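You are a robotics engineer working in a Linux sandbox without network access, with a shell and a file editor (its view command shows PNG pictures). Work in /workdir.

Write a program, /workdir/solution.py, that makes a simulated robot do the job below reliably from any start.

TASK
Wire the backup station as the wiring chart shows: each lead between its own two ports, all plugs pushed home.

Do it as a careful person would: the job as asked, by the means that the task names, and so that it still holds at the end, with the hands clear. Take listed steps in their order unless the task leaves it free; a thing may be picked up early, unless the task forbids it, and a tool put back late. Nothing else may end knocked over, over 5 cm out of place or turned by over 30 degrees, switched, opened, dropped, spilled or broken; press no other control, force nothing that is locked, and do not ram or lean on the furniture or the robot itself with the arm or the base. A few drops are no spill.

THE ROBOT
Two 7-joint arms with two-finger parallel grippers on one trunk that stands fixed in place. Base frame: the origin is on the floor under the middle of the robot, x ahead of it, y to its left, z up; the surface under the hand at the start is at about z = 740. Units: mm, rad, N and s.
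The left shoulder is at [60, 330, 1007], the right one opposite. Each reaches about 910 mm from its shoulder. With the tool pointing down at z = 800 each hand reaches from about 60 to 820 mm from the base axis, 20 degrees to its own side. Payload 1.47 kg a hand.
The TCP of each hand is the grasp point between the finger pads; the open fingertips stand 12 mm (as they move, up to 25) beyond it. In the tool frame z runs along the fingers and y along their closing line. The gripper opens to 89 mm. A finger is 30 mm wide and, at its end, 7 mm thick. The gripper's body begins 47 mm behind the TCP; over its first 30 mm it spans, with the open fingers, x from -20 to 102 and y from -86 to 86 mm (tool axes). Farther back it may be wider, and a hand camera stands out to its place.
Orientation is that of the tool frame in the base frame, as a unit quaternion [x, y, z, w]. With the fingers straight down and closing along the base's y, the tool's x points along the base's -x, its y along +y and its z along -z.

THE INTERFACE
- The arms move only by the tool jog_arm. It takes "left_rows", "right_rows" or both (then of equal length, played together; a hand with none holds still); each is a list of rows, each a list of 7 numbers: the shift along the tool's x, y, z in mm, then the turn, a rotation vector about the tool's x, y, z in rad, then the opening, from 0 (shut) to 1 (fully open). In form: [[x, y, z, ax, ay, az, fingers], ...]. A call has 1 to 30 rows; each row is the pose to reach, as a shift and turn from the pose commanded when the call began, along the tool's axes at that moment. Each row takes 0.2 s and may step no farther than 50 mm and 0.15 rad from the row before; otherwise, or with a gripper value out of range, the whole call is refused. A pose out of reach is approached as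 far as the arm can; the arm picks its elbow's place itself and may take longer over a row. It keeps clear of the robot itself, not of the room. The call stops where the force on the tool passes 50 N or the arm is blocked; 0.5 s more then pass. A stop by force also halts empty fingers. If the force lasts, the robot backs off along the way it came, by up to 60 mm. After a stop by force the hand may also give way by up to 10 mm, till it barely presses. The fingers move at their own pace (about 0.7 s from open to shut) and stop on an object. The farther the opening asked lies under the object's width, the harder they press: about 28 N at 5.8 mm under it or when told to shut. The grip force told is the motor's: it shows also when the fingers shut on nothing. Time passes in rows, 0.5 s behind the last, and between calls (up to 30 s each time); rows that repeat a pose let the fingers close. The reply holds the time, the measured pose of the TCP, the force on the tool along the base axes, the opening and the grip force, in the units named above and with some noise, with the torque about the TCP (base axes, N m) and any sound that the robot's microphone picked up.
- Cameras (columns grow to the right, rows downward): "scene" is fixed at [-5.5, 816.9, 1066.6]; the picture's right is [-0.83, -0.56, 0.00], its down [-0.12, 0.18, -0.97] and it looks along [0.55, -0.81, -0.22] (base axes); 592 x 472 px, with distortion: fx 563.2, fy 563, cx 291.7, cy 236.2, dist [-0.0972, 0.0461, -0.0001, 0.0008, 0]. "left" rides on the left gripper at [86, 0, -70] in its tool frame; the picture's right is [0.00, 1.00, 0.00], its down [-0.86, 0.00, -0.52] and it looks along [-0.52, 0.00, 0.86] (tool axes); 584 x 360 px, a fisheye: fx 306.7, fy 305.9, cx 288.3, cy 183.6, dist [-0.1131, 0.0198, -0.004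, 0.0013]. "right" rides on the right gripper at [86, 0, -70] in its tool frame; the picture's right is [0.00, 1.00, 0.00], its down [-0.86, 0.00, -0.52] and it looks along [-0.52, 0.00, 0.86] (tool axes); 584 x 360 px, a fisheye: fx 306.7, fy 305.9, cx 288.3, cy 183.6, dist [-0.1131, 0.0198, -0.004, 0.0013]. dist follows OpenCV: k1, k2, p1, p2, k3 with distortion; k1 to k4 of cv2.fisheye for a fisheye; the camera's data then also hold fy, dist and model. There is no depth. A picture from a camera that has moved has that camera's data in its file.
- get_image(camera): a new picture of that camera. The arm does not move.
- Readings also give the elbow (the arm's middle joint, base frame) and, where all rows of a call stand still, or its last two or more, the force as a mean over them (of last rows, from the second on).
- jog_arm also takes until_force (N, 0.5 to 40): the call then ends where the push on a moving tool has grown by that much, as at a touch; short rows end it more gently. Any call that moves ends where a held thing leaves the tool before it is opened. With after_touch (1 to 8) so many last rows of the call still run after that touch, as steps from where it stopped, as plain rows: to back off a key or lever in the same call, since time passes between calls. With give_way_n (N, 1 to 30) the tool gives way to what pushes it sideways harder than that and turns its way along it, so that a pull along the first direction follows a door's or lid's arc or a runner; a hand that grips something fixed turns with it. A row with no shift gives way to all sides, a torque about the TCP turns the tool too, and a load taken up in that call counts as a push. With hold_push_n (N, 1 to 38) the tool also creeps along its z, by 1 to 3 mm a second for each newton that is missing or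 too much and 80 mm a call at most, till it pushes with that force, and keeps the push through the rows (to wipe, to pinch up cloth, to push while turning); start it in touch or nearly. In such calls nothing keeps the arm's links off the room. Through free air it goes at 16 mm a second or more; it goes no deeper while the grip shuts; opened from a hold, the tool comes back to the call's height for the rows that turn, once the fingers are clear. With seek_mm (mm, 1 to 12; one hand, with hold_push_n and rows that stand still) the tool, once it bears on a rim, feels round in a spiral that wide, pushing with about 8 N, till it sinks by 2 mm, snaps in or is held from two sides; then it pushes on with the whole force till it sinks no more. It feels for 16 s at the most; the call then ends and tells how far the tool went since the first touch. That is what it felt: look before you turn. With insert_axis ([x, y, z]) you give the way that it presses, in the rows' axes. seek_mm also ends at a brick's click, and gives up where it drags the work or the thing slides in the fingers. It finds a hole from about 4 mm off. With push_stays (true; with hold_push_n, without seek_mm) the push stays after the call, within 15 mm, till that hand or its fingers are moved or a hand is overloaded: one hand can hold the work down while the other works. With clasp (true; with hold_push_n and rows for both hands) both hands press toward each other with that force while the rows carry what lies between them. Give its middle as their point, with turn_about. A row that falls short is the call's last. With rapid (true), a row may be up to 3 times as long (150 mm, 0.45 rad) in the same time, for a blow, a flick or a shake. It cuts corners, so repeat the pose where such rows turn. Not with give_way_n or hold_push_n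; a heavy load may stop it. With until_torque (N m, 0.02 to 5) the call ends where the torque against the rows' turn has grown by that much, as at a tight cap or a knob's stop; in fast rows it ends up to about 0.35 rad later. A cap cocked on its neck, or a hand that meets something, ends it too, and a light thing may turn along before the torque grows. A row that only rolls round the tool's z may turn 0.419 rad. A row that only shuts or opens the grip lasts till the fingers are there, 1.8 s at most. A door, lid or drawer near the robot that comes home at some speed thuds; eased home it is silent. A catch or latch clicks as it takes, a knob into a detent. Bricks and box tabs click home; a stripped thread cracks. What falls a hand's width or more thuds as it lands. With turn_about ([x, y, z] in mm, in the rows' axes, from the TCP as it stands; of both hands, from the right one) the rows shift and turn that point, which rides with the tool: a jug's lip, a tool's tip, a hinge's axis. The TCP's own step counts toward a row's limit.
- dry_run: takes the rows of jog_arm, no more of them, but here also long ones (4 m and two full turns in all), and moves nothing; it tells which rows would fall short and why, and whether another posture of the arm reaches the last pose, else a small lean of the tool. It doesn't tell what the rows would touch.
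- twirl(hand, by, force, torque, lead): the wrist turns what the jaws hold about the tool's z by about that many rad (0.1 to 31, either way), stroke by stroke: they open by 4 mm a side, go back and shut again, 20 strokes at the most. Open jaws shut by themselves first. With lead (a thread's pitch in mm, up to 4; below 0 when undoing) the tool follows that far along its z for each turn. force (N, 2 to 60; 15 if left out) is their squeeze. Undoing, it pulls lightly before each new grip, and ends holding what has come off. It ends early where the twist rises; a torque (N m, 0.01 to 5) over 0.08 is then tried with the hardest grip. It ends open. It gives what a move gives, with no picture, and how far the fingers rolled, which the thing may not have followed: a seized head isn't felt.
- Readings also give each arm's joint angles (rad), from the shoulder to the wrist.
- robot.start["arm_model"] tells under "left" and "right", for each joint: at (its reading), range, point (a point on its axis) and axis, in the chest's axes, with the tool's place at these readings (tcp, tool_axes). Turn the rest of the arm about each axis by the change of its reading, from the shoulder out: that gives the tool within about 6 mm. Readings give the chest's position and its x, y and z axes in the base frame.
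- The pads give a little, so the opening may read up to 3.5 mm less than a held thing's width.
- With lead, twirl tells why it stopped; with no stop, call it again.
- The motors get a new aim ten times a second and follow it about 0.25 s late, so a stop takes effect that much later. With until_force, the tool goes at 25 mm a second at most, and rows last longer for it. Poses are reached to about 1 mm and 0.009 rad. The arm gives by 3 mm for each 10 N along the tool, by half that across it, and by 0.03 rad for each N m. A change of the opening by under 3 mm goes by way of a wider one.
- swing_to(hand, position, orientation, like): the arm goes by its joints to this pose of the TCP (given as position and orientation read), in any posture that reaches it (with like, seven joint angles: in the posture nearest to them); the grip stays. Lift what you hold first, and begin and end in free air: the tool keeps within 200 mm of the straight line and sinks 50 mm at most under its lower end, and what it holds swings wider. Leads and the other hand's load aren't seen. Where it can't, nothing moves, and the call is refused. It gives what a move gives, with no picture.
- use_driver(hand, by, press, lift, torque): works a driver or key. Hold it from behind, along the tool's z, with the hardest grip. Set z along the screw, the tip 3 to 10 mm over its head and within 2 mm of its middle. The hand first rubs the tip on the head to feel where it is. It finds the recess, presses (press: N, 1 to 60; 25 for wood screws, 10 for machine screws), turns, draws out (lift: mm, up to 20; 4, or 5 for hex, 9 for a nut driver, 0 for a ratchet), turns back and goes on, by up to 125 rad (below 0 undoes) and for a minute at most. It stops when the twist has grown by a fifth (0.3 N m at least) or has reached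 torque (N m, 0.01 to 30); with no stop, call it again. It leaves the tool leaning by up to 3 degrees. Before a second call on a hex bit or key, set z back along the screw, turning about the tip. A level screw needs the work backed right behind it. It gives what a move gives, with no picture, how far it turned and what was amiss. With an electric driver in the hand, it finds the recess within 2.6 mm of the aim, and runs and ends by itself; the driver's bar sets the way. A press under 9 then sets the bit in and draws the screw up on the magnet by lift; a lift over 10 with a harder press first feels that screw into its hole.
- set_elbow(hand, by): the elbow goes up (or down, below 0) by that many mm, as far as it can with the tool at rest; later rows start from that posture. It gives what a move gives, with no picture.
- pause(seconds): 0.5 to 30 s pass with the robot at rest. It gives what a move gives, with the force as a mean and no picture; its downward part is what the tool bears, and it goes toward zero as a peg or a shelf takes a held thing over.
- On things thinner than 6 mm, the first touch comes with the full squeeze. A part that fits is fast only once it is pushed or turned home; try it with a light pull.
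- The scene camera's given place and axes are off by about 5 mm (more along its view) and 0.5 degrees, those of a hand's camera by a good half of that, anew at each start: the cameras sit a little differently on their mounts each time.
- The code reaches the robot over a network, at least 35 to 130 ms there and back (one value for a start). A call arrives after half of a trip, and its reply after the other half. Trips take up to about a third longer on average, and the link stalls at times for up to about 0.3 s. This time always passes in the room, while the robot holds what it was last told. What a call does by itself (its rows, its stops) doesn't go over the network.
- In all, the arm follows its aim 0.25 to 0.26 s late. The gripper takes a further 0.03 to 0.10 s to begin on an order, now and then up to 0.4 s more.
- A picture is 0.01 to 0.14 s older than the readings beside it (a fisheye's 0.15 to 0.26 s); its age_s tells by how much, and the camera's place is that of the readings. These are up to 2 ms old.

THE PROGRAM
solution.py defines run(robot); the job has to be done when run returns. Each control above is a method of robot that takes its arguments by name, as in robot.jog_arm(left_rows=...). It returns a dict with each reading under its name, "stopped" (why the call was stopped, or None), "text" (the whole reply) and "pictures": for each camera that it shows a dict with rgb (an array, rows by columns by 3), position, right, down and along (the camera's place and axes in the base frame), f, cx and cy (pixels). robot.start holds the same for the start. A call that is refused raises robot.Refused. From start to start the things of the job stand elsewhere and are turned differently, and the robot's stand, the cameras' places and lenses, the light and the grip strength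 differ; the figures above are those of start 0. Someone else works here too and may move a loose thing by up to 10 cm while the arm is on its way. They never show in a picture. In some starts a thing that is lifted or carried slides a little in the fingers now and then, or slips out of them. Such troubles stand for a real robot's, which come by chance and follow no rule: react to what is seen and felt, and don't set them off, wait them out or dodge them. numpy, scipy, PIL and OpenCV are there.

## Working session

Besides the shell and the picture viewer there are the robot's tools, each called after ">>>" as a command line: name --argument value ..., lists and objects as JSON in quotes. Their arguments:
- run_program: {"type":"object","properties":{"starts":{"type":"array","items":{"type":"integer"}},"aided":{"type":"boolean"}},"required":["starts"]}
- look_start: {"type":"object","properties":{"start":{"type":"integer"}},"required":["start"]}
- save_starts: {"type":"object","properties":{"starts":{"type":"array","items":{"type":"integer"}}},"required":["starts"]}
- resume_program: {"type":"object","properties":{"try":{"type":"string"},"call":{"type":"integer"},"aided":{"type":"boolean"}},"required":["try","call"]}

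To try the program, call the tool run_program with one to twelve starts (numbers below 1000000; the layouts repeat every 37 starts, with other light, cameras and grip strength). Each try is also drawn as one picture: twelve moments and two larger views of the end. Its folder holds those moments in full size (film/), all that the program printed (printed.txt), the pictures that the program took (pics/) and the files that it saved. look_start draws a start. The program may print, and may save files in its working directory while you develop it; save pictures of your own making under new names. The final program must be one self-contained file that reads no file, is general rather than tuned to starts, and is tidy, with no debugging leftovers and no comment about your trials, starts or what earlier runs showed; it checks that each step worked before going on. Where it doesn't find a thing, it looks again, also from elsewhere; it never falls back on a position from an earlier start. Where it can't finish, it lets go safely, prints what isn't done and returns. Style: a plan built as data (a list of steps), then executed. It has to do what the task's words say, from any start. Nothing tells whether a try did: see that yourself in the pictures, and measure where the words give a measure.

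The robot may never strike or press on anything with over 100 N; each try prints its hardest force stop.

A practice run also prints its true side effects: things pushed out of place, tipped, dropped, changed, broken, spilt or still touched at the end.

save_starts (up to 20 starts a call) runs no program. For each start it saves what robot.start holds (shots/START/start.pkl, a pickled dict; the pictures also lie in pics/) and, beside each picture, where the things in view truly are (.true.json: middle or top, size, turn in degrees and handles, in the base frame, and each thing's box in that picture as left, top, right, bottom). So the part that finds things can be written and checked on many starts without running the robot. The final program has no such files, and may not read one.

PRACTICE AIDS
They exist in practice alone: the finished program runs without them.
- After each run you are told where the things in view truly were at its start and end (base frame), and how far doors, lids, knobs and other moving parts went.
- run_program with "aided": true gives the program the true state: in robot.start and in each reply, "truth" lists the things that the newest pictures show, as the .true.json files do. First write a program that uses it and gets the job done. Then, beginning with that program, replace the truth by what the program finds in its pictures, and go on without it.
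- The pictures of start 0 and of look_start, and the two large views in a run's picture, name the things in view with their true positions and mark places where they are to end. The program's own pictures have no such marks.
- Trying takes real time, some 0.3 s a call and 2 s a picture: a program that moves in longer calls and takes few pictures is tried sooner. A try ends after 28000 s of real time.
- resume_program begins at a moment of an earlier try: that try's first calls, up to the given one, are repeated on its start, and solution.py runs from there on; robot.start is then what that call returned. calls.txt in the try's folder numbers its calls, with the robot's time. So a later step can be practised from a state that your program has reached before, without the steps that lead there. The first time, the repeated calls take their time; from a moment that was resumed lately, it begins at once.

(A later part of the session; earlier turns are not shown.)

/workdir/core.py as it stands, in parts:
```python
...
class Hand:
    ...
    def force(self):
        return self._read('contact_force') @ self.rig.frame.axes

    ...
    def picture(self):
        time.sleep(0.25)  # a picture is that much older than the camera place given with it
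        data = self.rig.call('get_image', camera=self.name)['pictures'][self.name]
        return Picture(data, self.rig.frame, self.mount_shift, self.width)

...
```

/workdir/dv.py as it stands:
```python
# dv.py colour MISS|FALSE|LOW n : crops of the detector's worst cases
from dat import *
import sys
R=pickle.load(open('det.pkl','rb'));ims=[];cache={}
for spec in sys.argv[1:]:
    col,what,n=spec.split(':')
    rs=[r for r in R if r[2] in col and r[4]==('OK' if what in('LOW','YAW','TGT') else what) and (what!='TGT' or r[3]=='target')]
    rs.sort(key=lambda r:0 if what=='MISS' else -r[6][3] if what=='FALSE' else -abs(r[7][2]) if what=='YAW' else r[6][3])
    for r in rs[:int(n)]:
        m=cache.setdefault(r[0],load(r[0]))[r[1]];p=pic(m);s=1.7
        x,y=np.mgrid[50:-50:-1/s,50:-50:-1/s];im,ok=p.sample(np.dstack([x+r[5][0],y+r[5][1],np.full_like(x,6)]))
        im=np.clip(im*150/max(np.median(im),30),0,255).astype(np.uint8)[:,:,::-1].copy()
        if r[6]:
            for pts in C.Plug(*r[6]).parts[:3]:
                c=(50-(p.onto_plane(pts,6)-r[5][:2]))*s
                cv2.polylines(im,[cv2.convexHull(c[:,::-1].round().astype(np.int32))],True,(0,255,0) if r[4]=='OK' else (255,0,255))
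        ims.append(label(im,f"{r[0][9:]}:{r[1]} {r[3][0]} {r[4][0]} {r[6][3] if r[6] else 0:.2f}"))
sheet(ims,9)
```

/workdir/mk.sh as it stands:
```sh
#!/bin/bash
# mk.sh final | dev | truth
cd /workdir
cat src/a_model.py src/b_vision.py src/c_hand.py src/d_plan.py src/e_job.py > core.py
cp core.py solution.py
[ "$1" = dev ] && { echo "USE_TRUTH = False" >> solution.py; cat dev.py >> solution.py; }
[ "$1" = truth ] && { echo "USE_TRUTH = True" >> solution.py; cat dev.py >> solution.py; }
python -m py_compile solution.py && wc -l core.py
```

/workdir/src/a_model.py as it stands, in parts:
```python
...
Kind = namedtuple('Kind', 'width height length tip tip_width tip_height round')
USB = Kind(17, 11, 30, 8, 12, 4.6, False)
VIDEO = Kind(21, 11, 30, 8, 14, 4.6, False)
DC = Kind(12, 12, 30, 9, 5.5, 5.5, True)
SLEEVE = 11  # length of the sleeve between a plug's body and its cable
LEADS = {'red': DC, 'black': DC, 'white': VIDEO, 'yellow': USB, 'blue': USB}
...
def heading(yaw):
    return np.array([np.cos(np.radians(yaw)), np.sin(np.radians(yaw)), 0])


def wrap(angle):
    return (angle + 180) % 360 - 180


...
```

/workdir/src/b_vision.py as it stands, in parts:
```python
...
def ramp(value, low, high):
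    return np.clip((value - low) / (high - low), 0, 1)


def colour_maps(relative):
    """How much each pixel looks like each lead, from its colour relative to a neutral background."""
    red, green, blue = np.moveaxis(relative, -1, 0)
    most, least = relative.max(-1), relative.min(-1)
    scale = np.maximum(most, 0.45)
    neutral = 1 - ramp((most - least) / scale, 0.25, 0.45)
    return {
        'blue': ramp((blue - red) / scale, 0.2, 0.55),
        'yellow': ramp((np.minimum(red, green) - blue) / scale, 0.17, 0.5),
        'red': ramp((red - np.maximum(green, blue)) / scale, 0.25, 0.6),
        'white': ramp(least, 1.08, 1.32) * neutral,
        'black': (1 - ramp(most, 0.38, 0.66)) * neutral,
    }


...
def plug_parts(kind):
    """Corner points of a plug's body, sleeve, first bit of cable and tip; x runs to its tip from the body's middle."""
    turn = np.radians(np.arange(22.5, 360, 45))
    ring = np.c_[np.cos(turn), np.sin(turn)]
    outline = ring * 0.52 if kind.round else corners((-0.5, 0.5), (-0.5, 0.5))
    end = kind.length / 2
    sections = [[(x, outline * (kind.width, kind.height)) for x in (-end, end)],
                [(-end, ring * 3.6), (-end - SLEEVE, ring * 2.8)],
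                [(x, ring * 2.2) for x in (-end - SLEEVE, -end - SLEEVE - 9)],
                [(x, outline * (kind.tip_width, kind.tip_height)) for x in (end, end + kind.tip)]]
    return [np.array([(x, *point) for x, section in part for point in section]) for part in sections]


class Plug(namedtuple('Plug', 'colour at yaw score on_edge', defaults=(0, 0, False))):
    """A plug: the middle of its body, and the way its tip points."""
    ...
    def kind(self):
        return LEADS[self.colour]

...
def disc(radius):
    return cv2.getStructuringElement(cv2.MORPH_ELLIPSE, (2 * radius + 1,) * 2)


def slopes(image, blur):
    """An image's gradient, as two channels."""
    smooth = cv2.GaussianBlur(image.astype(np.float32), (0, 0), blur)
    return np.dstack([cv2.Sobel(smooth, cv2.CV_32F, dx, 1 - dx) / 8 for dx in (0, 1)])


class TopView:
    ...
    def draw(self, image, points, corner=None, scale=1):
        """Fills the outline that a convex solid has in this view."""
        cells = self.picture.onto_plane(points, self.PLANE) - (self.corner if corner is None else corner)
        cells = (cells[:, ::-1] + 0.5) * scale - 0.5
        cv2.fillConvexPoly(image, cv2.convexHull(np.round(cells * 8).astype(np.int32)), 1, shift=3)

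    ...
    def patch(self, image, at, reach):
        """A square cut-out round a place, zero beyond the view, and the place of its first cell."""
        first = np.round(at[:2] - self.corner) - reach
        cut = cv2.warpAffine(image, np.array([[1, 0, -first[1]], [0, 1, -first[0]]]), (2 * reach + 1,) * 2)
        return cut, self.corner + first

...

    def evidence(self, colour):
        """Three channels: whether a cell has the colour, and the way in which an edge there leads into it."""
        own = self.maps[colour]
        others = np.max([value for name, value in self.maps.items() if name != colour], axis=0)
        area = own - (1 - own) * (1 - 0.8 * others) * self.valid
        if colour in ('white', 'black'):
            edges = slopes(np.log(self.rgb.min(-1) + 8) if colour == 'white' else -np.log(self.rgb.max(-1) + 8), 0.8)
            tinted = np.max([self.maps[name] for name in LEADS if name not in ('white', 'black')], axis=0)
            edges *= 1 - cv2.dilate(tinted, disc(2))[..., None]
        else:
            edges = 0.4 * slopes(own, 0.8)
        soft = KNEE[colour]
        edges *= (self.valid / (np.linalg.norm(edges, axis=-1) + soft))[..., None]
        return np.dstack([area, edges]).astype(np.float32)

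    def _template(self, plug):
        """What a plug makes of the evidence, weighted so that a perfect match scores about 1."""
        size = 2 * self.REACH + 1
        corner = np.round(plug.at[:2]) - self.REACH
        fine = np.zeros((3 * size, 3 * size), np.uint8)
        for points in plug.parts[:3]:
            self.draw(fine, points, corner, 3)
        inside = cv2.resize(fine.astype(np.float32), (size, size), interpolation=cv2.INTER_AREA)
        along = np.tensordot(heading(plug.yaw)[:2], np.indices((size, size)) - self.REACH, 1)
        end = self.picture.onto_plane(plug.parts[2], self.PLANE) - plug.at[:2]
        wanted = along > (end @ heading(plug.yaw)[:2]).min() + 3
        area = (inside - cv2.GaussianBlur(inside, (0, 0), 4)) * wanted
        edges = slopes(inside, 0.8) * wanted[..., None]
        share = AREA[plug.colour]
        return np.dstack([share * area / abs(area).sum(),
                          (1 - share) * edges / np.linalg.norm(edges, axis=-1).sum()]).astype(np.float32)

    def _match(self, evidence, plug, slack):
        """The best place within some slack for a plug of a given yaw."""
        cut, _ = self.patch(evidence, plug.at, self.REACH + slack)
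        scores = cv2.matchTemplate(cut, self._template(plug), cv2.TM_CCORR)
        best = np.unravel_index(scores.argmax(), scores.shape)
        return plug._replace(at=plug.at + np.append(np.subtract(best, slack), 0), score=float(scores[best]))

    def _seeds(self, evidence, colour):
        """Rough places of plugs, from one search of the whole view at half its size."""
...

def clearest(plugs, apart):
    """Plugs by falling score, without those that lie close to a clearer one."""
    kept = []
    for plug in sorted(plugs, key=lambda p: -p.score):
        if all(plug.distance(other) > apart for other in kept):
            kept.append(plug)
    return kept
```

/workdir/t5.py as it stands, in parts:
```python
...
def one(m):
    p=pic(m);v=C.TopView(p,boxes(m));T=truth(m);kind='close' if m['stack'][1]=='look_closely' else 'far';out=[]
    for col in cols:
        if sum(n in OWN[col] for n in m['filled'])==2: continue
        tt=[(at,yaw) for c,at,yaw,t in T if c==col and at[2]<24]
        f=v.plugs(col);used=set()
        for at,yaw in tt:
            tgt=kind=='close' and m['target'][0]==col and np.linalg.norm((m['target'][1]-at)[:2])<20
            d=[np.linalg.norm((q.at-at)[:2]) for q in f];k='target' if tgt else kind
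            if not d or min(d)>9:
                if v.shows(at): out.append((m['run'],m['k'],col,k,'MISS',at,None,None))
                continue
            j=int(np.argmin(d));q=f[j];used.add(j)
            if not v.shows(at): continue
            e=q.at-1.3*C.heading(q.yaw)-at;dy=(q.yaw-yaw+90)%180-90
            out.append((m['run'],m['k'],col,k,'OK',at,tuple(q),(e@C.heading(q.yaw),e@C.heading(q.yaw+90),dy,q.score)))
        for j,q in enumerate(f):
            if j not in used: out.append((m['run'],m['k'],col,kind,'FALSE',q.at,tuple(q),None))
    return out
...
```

View /workdir/v/a.png

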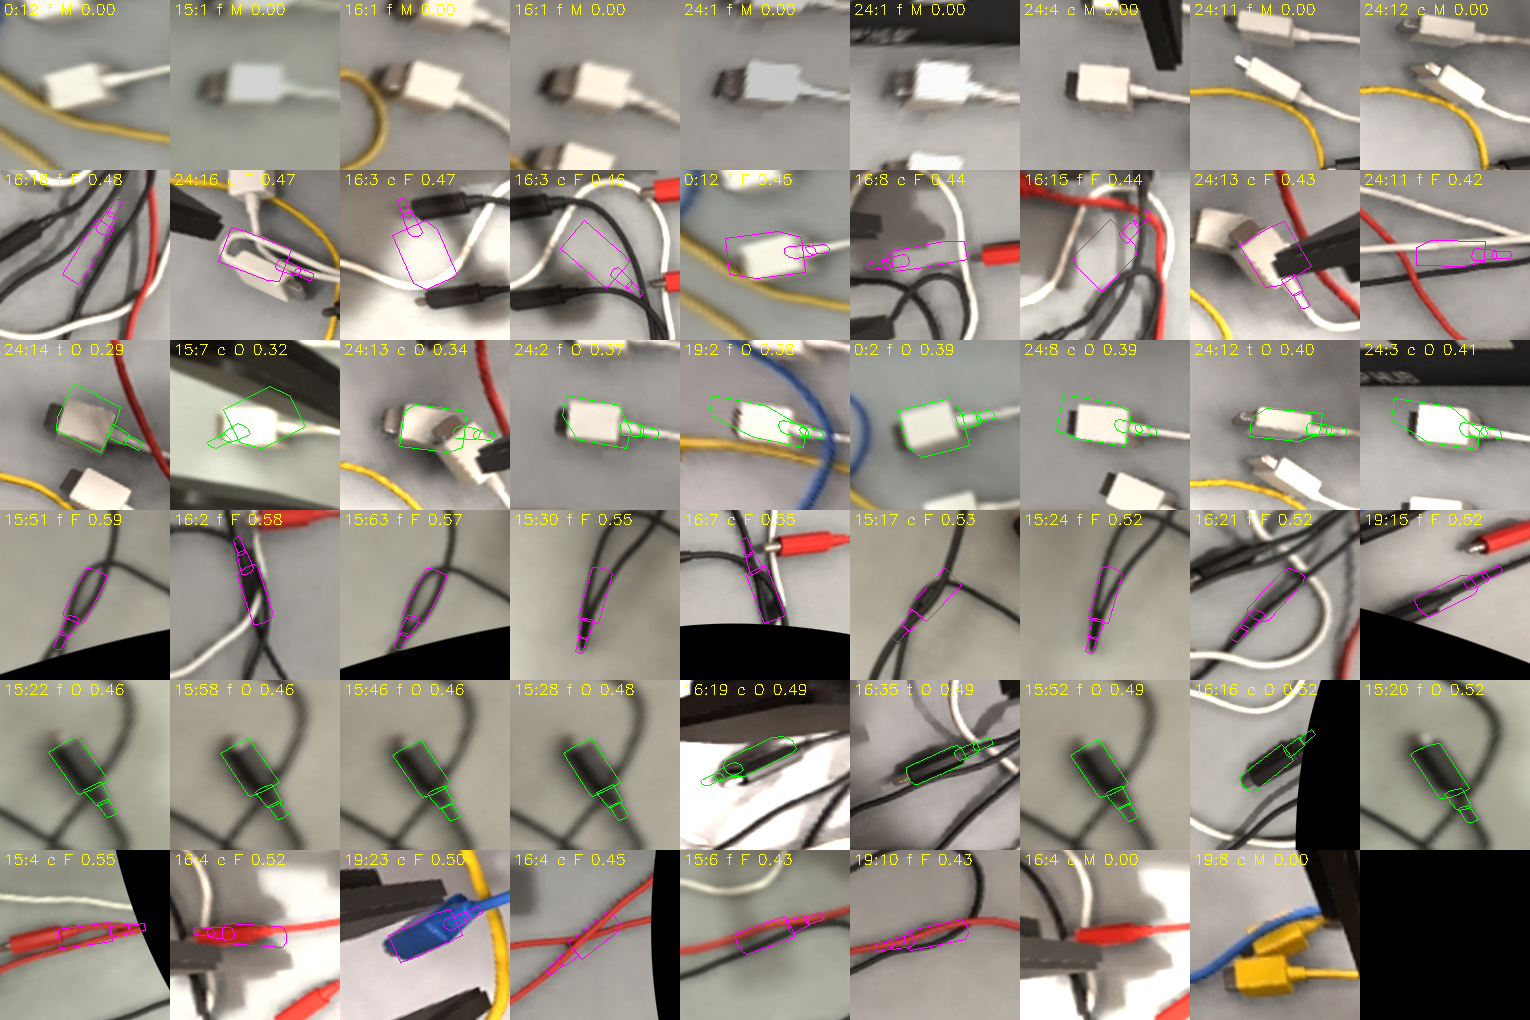

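```bash
cd /workdir; python - <<'EOF'
s=open('src/b_vision.py').read()
s=s[:s.index('    def evidence')]+'''    def evidence(self, colour):
        """Three channels: whether a cell has the colour, and the way in which an edge there leads into it."""
        own = self.maps[colour]
        others = np.max([value for name, value in self.maps.items() if name != colour], axis=0)
        area = own - (1 - own) * (1 - 0.8 * others) * self.valid
        if colour == 'white':
            edges = slopes(np.log(self.rgb.min(-1) + 8), 0.8) * (1 - cv2.dilate(others, disc(2)))[..., None]
        elif colour == 'black':
            edges = -0.4 * slopes(np.log(self.rgb.max(-1) + 8), 0.8) * cv2.dilate(own, disc(2))[..., None]
        else:
            edges = 0.3 * slopes(own, 0.8)
        edges *= (self.valid / (np.linalg.norm(edges, axis=-1) + KNEE))[..., None]
        return np.dstack([area, edges]).astype(np.float32)

    def _template(self, plug):
        """What a plug makes of the evidence, weighted so that a perfect match scores about 1."""
        size = 2 * self.REACH + 1
        corner = np.round(plug.at[:2]) - self.REACH
        body, sleeve, cable, _ = plug.parts
        if plug.colour == 'white':  # its sides are no lighter than the table
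            body = body[body[:, 2] > body[:, 2].mean()]
        fine = np.zeros((3 * size, 3 * size), np.uint8)
        for points in (body, sleeve, cable):
            self.draw(fine, points, corner, 3)
        inside = cv2.resize(fine.astype(np.float32), (size, size), interpolation=cv2.INTER_AREA)
        along = np.tensordot(heading(plug.yaw)[:2], np.indices((size, size)), 1)
        back, front = along[inside > 0.5].min(), along[inside > 0.5].max()
        weight = (along > back + 3) * (1 + FRONT * ramp(along, front - 6, front - 2))
        area = (inside - CORE * cv2.GaussianBlur(inside, (0, 0), 4)) * weight
        edges = slopes(inside, 0.8) * weight[..., None]
        share = 0.25 if plug.colour == 'white' else 0.5
        return np.dstack([share * area / abs(area).sum(),
                          (1 - share) * edges / np.linalg.norm(edges, axis=-1).sum()]).astype(np.float32)

    def _match(self, evidence, plug, turns, slack):
        """The best fit among some turns of a plug, each moved within some slack."""
        cut, _ = self.patch(evidence, plug.at, self.REACH + slack)
        scores = np.array([cv2.matchTemplate(cut, self._template(plug._replace(yaw=plug.yaw + turn)), cv2.TM_CCORR)
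                           for turn in turns])
        turn, *cell = np.unravel_index(scores.argmax(), scores.shape)
        return plug._replace(at=plug.at + np.append(np.subtract(cell, slack), 0), yaw=wrap(plug.yaw + turns[turn]),
                             score=float(scores.max()) - 0.05 * plug.on_edge)

    def _seeds(self, evidence, colour):
        """Rough places of plugs, from one search of the whole view at half its size."""
        def halved(image):
            return 2 * cv2.GaussianBlur(image, (0, 0), 1)[::2, ::2]

        height, yaws = LEADS[colour].height / 2, range(0, 360, 20)
        below = Plug(colour, np.append(self.picture.eye[:2], height))
        field = cv2.copyMakeBorder(halved(evidence), *[self.REACH // 2] * 4, cv2.BORDER_CONSTANT)
        scores = np.array([cv2.matchTemplate(field, halved(self._template(below._replace(yaw=yaw))), cv2.TM_CCORR)
                           for yaw in yaws])
        best = scores.max(0)
        return [Plug(colour, np.append(self.corner + (2 * row, 2 * column), height),
                     yaws[scores[:, row, column].argmax()], best[row, column])
                for row, column in np.argwhere((best == cv2.dilate(best, disc(7))) & (best > SEED))]

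    def plugs(self, colour):
        """The loose plugs of one colour, the clearest first."""
        evidence = self.evidence(colour)
        found = []
        for seed in clearest(self._seeds(evidence, colour), 14)[:6]:
            turns = [half + turn for half in (0, 180) for turn in (-24, -12, 0, 12, 24)]
            fits = [self._match(evidence, seed._replace(on_edge=on_edge), turns, 16)
                    for on_edge in {False, not seed.kind.round}]
            found += [self._match(evidence, self._match(evidence, fit, range(-9, 10, 3), 3), (-1, 0, 1), 1)
                      for fit in fits if fit.score > 0.8 * THR]
        return [plug for plug in clearest(found, 14) if plug.score > THR]


KNEE = 0.02
FRONT = 1.5
CORE = 1
SEED = 0.16
THR = 0.3


'''+s[s.index('def clearest'):]
open('src/b_vision.py','w').write(s)
EOF
./mk.sh dev; python t5.py all 008_start0 008_start15 008_start16 008_start19 008_start24;python dv.py white:MISS:9 white:FALSE:9 white:LOW:9 black:FALSE:9 black:LOW:9 red,blue,yellow:TGT:9
```

```text
1069 core.py
s/pic 3.6415186862687805
red target 11 miss 0 med [-2.8  0.6  0. ] sd [0.8 1.  0.9] score med 0.77 low [73 73 75 76] false 0 []
red close 15 miss 0 med [-3.2  0.8  0. ] sd [2.5 1.  0.7] score med 0.68 low [39 51 57 66] false 36 [47 43 39 37 36 36]
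red far 20 miss 0 med [-3.   1.1 -0.8] sd [1.6 1.3 0.9] score med 0.69 low [45 57 62 62] false 31 [42 42 40 39 38 38]
black target 14 miss 1 med [-3.3  0.1  0.6] sd [0.7 1.1 7.8] score med 0.72 low [65 66 66 68] false 0 []
black close 42 miss 0 med [-2.8 -0.5  1. ] sd [1.7 1.7 3.4] score med 0.71 low [42 50 54 54] false 110 [51 50 48 47 44 42]
black far 55 miss 0 med [-2.   0.6 -0. ] sd [2.5 1.7 5.1] score med 0.67 low [34 36 36 37] false 118 [55 53 52 52 51 50]
white target 13 miss 2 med [-2.4  0.4  0.1] sd [ 1.7  1.4 23. ] score med 0.73 low [37 47 54 59] false 0 []
white close 32 miss 0 med [-3.6  0.3  0.9] sd [ 2.1  2.1 15.4] score med 0.64 low [40 50 53 54] false 101 [46 44 44 44 43 42]
white far 31 miss 0 med [-2.3  2.   1.2] sd [ 2.2  1.4 17. ] score med 0.76 low [53 54 54 59] false 181 [55 50 49 49 48 47]
yellow target 10 miss 0 med [-2.8  0.2 -0. ] sd [0.5 0.5 0.9] score med 0.76 low [74 74 75 75] false 0 []
yellow close 18 miss 1 med [-2.4  0.2 -0.1] sd [1.5 1.9 2.2] score med 0.69 low [49 53 59 64] false 27 [40 36 32 32 32 32]
yellow far 48 miss 2 med [-2.   1.6 -0.9] sd [2.4 1.3 1.5] score med 0.67 low [45 47 47 54] false 12 [59 42 42 36 31 31]
blue target 8 miss 0 med [-3.8 -0.3  0.1] sd [0.4 0.6 0.5] score med 0.76 low [74 75 76 76] false 0 []
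blue close 21 miss 0 med [-4.3  0.3  0.9] sd [1.4 1.3 1.3] score med 0.68 low [59 61 61 62] false 17 [49 42 38 35 35 34]
blue far 41 miss 0 med [-2.9  1.4  0. ] sd [1.5 1.4 1.7] score med 0.68 low [40 42 54 56] false 21 [39 36 36 35 34 33]
```

View /workdir/v/a.png

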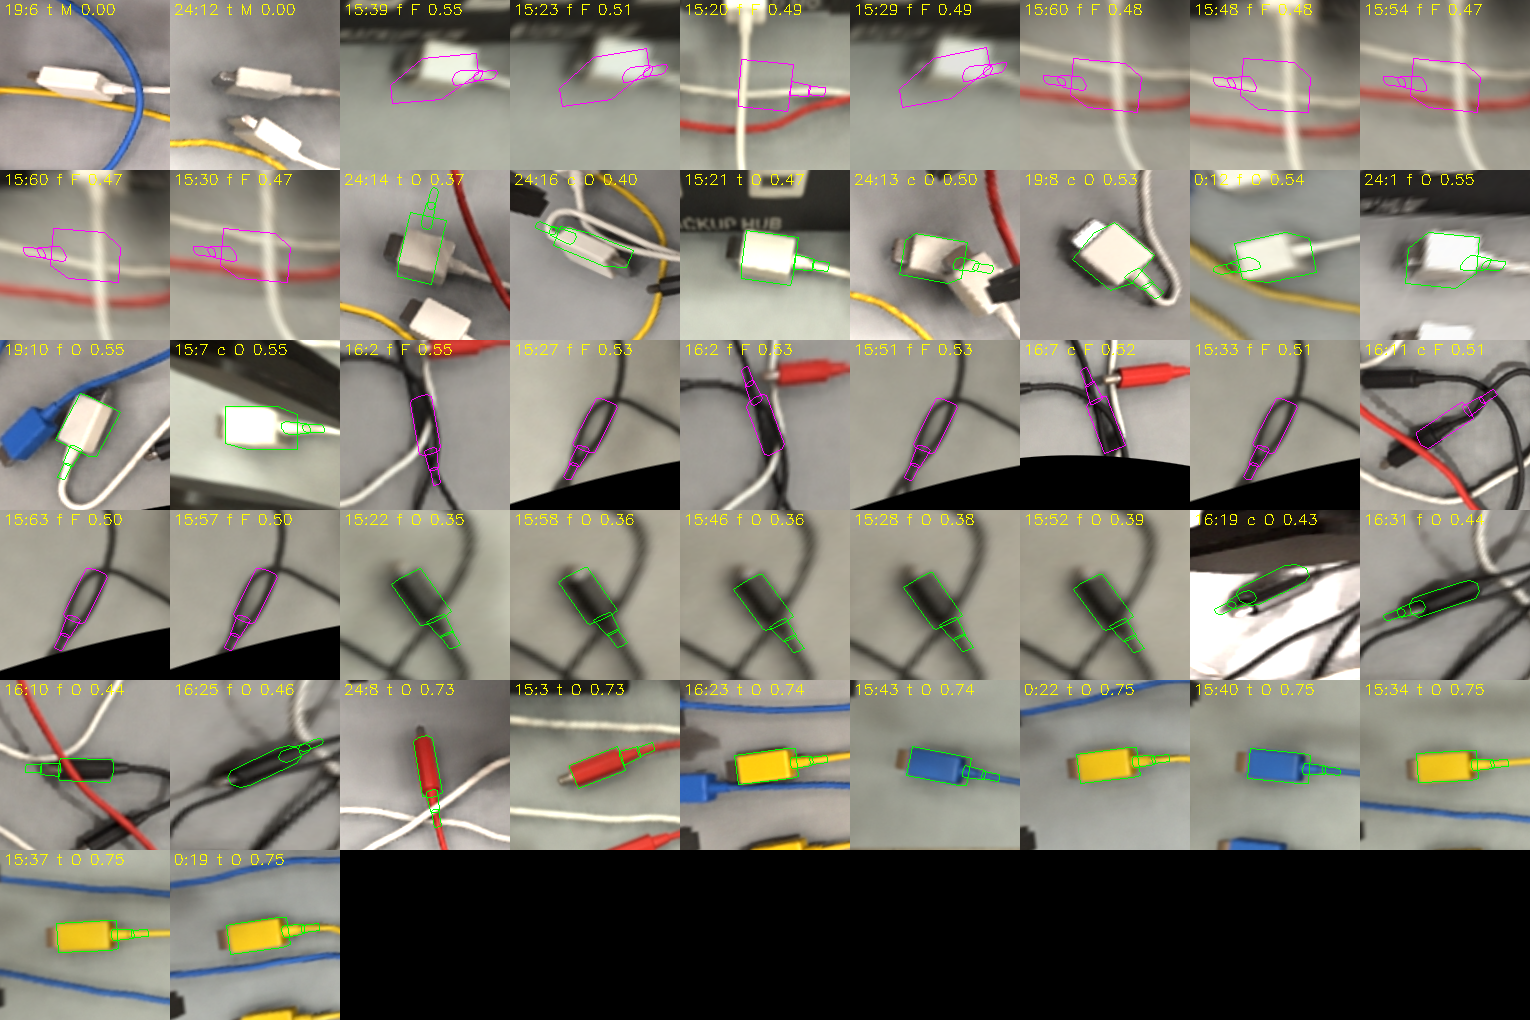

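```bash
cd /workdir; python - <<'EOF'
s=open('src/a_model.py').read()
s=s.replace("Kind(17, 11, 30, 8,","Kind(17, 11, 30, 11,").replace("Kind(21, 11, 30, 8,","Kind(21, 11, 30, 11,").replace("Kind(12, 12, 30, 9,","Kind(12, 12, 30, 12,").replace("SLEEVE = 11 ","SLEEVE = 9 ")
open('src/a_model.py','w').write(s)
s=open('src/b_vision.py').read()
s=s.replace("(-end - SLEEVE, -end - SLEEVE - 9)","(-end - SLEEVE, -end - SLEEVE - 12)")
s=s.replace('''"""Three channels: whether a cell has the colour, and the way in which an edge there leads into it."""''','''"""Four channels: whether a cell has the colour, the way an edge there leads into it, and that edge's force."""''')
s=s.replace("        return np.dstack([area, edges]).astype(np.float32)","        return np.dstack([area, edges, (edges ** 2).sum(-1)]).astype(np.float32)")
s=s.replace('''        area = (inside - CORE * cv2.GaussianBlur(inside, (0, 0), 4)) * weight
''','''        area = (inside - cv2.GaussianBlur(inside, (0, 0), 4)) * weight
        core = cv2.erode(inside, disc(4))
''')
s=s.replace('''        return np.dstack([share * area / abs(area).sum(),
                          (1 - share) * edges / np.linalg.norm(edges, axis=-1).sum()]).astype(np.float32)''','''        return np.dstack([share * area / abs(area).sum(), (1 - share) * edges / np.linalg.norm(edges, axis=-1).sum(),
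                          -CORE * core / (core.sum() + 1)]).astype(np.float32)''')
s=s.replace('''        height, yaws = LEADS[colour].height / 2, range(0, 360, 20)
        below = Plug(colour, np.append(self.picture.eye[:2], height))
''','''        below = Plug(colour, np.append(self.picture.eye[:2], LEADS[colour].height / 2))
        shapes = [below._replace(yaw=yaw, on_edge=on_edge)
                  for yaw in range(0, 360, 20) for on_edge in {False, not below.kind.round}]
''').replace('''halved(self._template(below._replace(yaw=yaw))), cv2.TM_CCORR)
                           for yaw in yaws])''','''halved(self._template(shape)), cv2.TM_CCORR) for shape in shapes])''').replace('''        return [Plug(colour, np.append(self.corner + (2 * row, 2 * column), height),
                     yaws[scores[:, row, column].argmax()], best[row, column])
''','''        return [Plug(colour, np.append(self.corner + (2 * row, 2 * column), below.at[2]),
                     shapes[scores[:, row, column].argmax()].yaw, best[row, column])
''').replace("CORE = 1\n","CORE = 0.5\n")
open('src/b_vision.py','w').write(s)
s=open('t5.py').read().replace("q.at-1.3*C","q.at+1.7*C");open('t5.py','w').write(s)
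EOF
./mk.sh dev; python t5.py all 008_start0 008_start15 008_start16 008_start19 008_start24;python dv.py white,black,yellow,red,blue:MISS:9 white:FALSE:9 white:LOW:9 black:FALSE:9 black:LOW:9 white,black:TGT:9
```

```text
1070 core.py
s/pic 4.304136524329314
red target 11 miss 0 med [0.2 0.6 0. ] sd [0.8 1.  0.9] score med 0.78 low [73 73 75 76] false 0 []
red close 15 miss 0 med [-0.2  0.6  0. ] sd [1.8 0.9 0.8] score med 0.68 low [30 48 53 64] false 0 []
red far 20 miss 0 med [-0.   1.1 -0.3] sd [1.7 1.3 1.1] score med 0.69 low [32 49 60 62] false 0 []
black target 13 miss 2 med [-0.3  0.2  1.1] sd [0.6 1.1 8. ] score med 0.61 low [43 46 50 53] false 0 []
black close 37 miss 5 med [ 0.  -0.5  1. ] sd [1.6 1.5 3.3] score med 0.56 low [37 41 41 45] false 2 [33 30]
black far 39 miss 16 med [ 1.1  0.7 -0.1] sd [1.5 1.1 5.3] score med 0.49 low [31 36 38 39] false 4 [35 32 31 30]
white target 15 miss 0 med [0.7 0.3 0.9] sd [1.5 1.1 8.7] score med 0.68 low [32 39 51 56] false 0 []
white close 31 miss 1 med [-0.6  0.2  0.9] sd [ 2.2  2.2 15.7] score med 0.61 low [32 46 47 48] false 18 [41 39 37 35 35 34]
white far 31 miss 0 med [0.9 2.  1.2] sd [ 2.2  1.4 17. ] score med 0.72 low [44 50 50 53] false 41 [52 50 46 45 41 41]
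yellow target 10 miss 0 med [ 0.2  0.2 -0. ] sd [0.5 0.5 0.9] score med 0.76 low [74 74 75 75] false 0 []
yellow close 18 miss 1 med [ 0.6  0.2 -0.1] sd [1.5 1.9 2.2] score med 0.69 low [48 52 59 63] false 0 []
yellow far 50 miss 0 med [ 1.   1.6 -1. ] sd [2.4 1.4 1.6] score med 0.66 low [37 38 39 43] false 0 []
blue target 8 miss 0 med [-0.8 -0.3  0.1] sd [0.4 0.6 0.5] score med 0.77 low [74 74 76 76] false 0 []
blue close 21 miss 0 med [-1.3  0.1  0.9] sd [1.4 1.3 1.3] score med 0.68 low [58 60 61 62] false 3 [48 31 31]
blue far 41 miss 0 med [0.2 1.4 0. ] sd [1.6 1.4 1.1] score med 0.68 low [36 40 52 56] false 1 [31]
```

View /workdir/v/a.png

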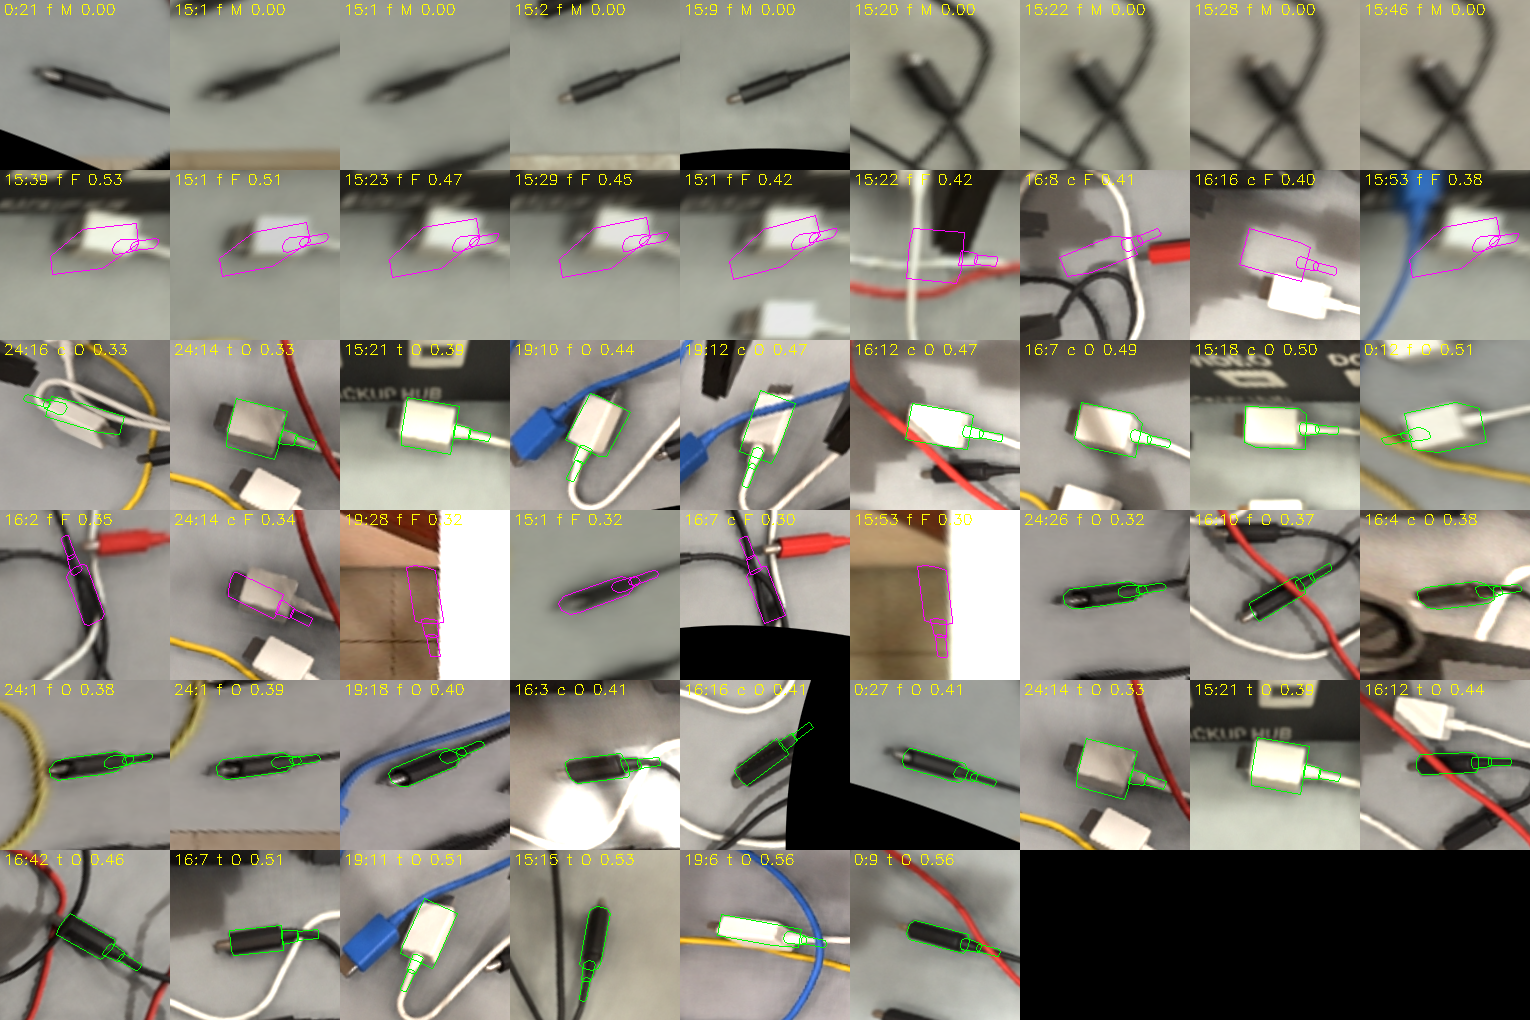

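```bash
cd /workdir; python - <<'EOF'
s=open('src/b_vision.py').read()
s=s.replace('''        elif colour == 'black':
            edges = -0.4 * slopes(np.log(self.rgb.max(-1) + 8), 0.8) * cv2.dilate(own, disc(2))[..., None]
''','')
s=s.replace('''            fits = [self._match(evidence, seed._replace(on_edge=on_edge), turns, 16)
                    for on_edge in {False, not seed.kind.round}]
            found += [self._match(evidence, self._match(evidence, fit, range(-9, 10, 3), 3), (-1, 0, 1), 1)
                      for fit in fits if fit.score > 0.8 * THR]
''','''            fits = [self._match(evidence, seed._replace(on_edge=on_edge), turns, 16)
                    for on_edge in {False, not seed.kind.round}]
            fits = [self._match(evidence, fit, range(-8, 9, 2), 3) for fit in fits if fit.score > 0.8 * THR]
            found += clearest(fits, np.inf)
''').replace("0.05 * plug.on_edge","0.08 * plug.on_edge")
open('src/b_vision.py','w').write(s)
EOF
./mk.sh dev; python t5.py white,black 008_start0 008_start15 008_start16 008_start19 008_start24;python dv.py white,black:MISS:9 white:FALSE:9 black:FALSE:9 black:LOW:9 black:TGT:9
```

```text
1068 core.py
s/pic 3.2982506075420894
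white target 15 miss 0 med [0.8 0.5 1.1] sd [1.6 1.2 8.6] score med 0.67 low [33 39 51 53] false 0 []
white close 30 miss 2 med [-0.7  0.2  0.9] sd [ 2.1  2.  16.2] score med 0.61 low [46 47 48 48] false 14 [39 38 37 35 35 34]
white far 31 miss 0 med [0.9 1.9 1.2] sd [ 2.2  1.4 17. ] score med 0.72 low [44 50 50 53] false 37 [49 43 41 41 38 37]
black target 14 miss 1 med [-0.3  0.1  0.1] sd [0.7 1.2 8.2] score med 0.70 low [51 51 58 66] false 0 []
black close 38 miss 4 med [ 0.1 -0.7  0.3] sd [1.7 1.5 3.4] score med 0.68 low [35 43 46 52] false 6 [46 36 36 35 34 32]
black far 50 miss 5 med [1.3 0.5 0.1] sd [2.5 1.7 4.8] score med 0.59 low [31 31 33 35] false 2 [45 42]
```

View /workdir/v/a.png

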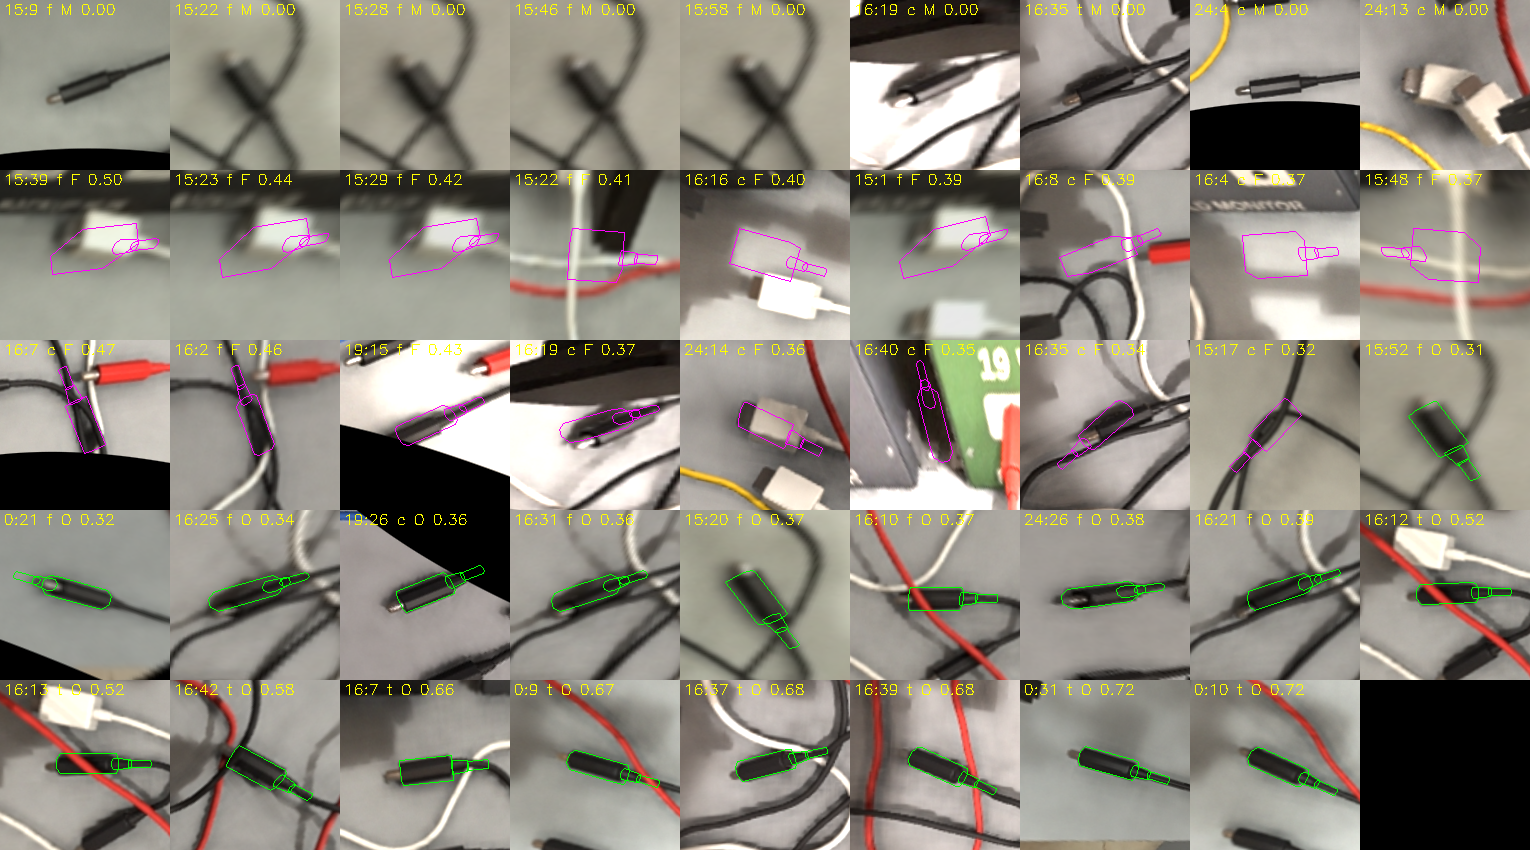

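```bash
cd /workdir; cp src/b_vision.py /tmp/b0.py; t() { cp /tmp/b0.py src/b_vision.py; sed -i "$1" src/b_vision.py; ./mk.sh dev >/dev/null; echo "== $1"; python t5.py black 008_start0 008_start15 008_start16 008_start19 008_start24 | cut -c1-25,60-; }; t 's/ramp(most, 0.38, 0.66)/ramp(most, 0.48, 0.78)/'; t 's/CORE = 0.5/CORE = 0.3/'; t 's/SEED = 0.16/SEED = 0.1/';  t 's/ramp(most, 0.38, 0.66)/ramp(most, 0.48, 0.78)/;s/CORE = 0.5/CORE = 0.35/;s/SEED = 0.16/SEED = 0.12/'
```

```text
== s/ramp(most, 0.38, 0.66)/ramp(most, 0.48, 0.78)/
s/pic 1.2414563636522036
black target 15 miss 0 me] score med 0.72 low [36 49 49 61] false 0 []
black close 39 miss 3 med score med 0.70 low [40 41 48 49] false 7 [51 40 38 34 33 33]
black far 54 miss 1 med [e med 0.68 low [38 39 40 41] false 14 [52 48 41 41 37 36]
== s/CORE = 0.5/CORE = 0.3/
s/pic 1.2844527895386155
black target 14 miss 1 me] score med 0.70 low [56 56 60 66] false 0 []
black close 41 miss 1 med score med 0.69 low [37 39 41 41] false 14 [48 38 38 37 36 36]
black far 52 miss 3 med [e med 0.60 low [30 31 32 35] false 14 [47 45 43 38 35 33]
== s/SEED = 0.16/SEED = 0.1/
s/pic 1.4680332944199845
black target 14 miss 1 me] score med 0.70 low [51 51 58 66] false 0 []
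black close 38 miss 4 med score med 0.68 low [35 43 46 52] false 8 [46 36 36 35 34 32]
black far 51 miss 4 med [e med 0.59 low [31 31 33 35] false 2 [45 42]
== s/ramp(most, 0.38, 0.66)/ramp(most, 0.48, 0.78)/;s/CORE = 0.5/CORE = 0.35/;s/SEED = 0.16/SEED = 0.12/
s/pic 1.529765467385988
black target 15 miss 0 me] score med 0.72 low [36 52 53 62] false 0 []
black close 41 miss 1 med score med 0.70 low [38 42 43 46] false 25 [51 41 41 37 35 35]
black far 54 miss 1 med [e med 0.69 low [38 40 42 43] false 42 [53 49 45 43 43 42]
```

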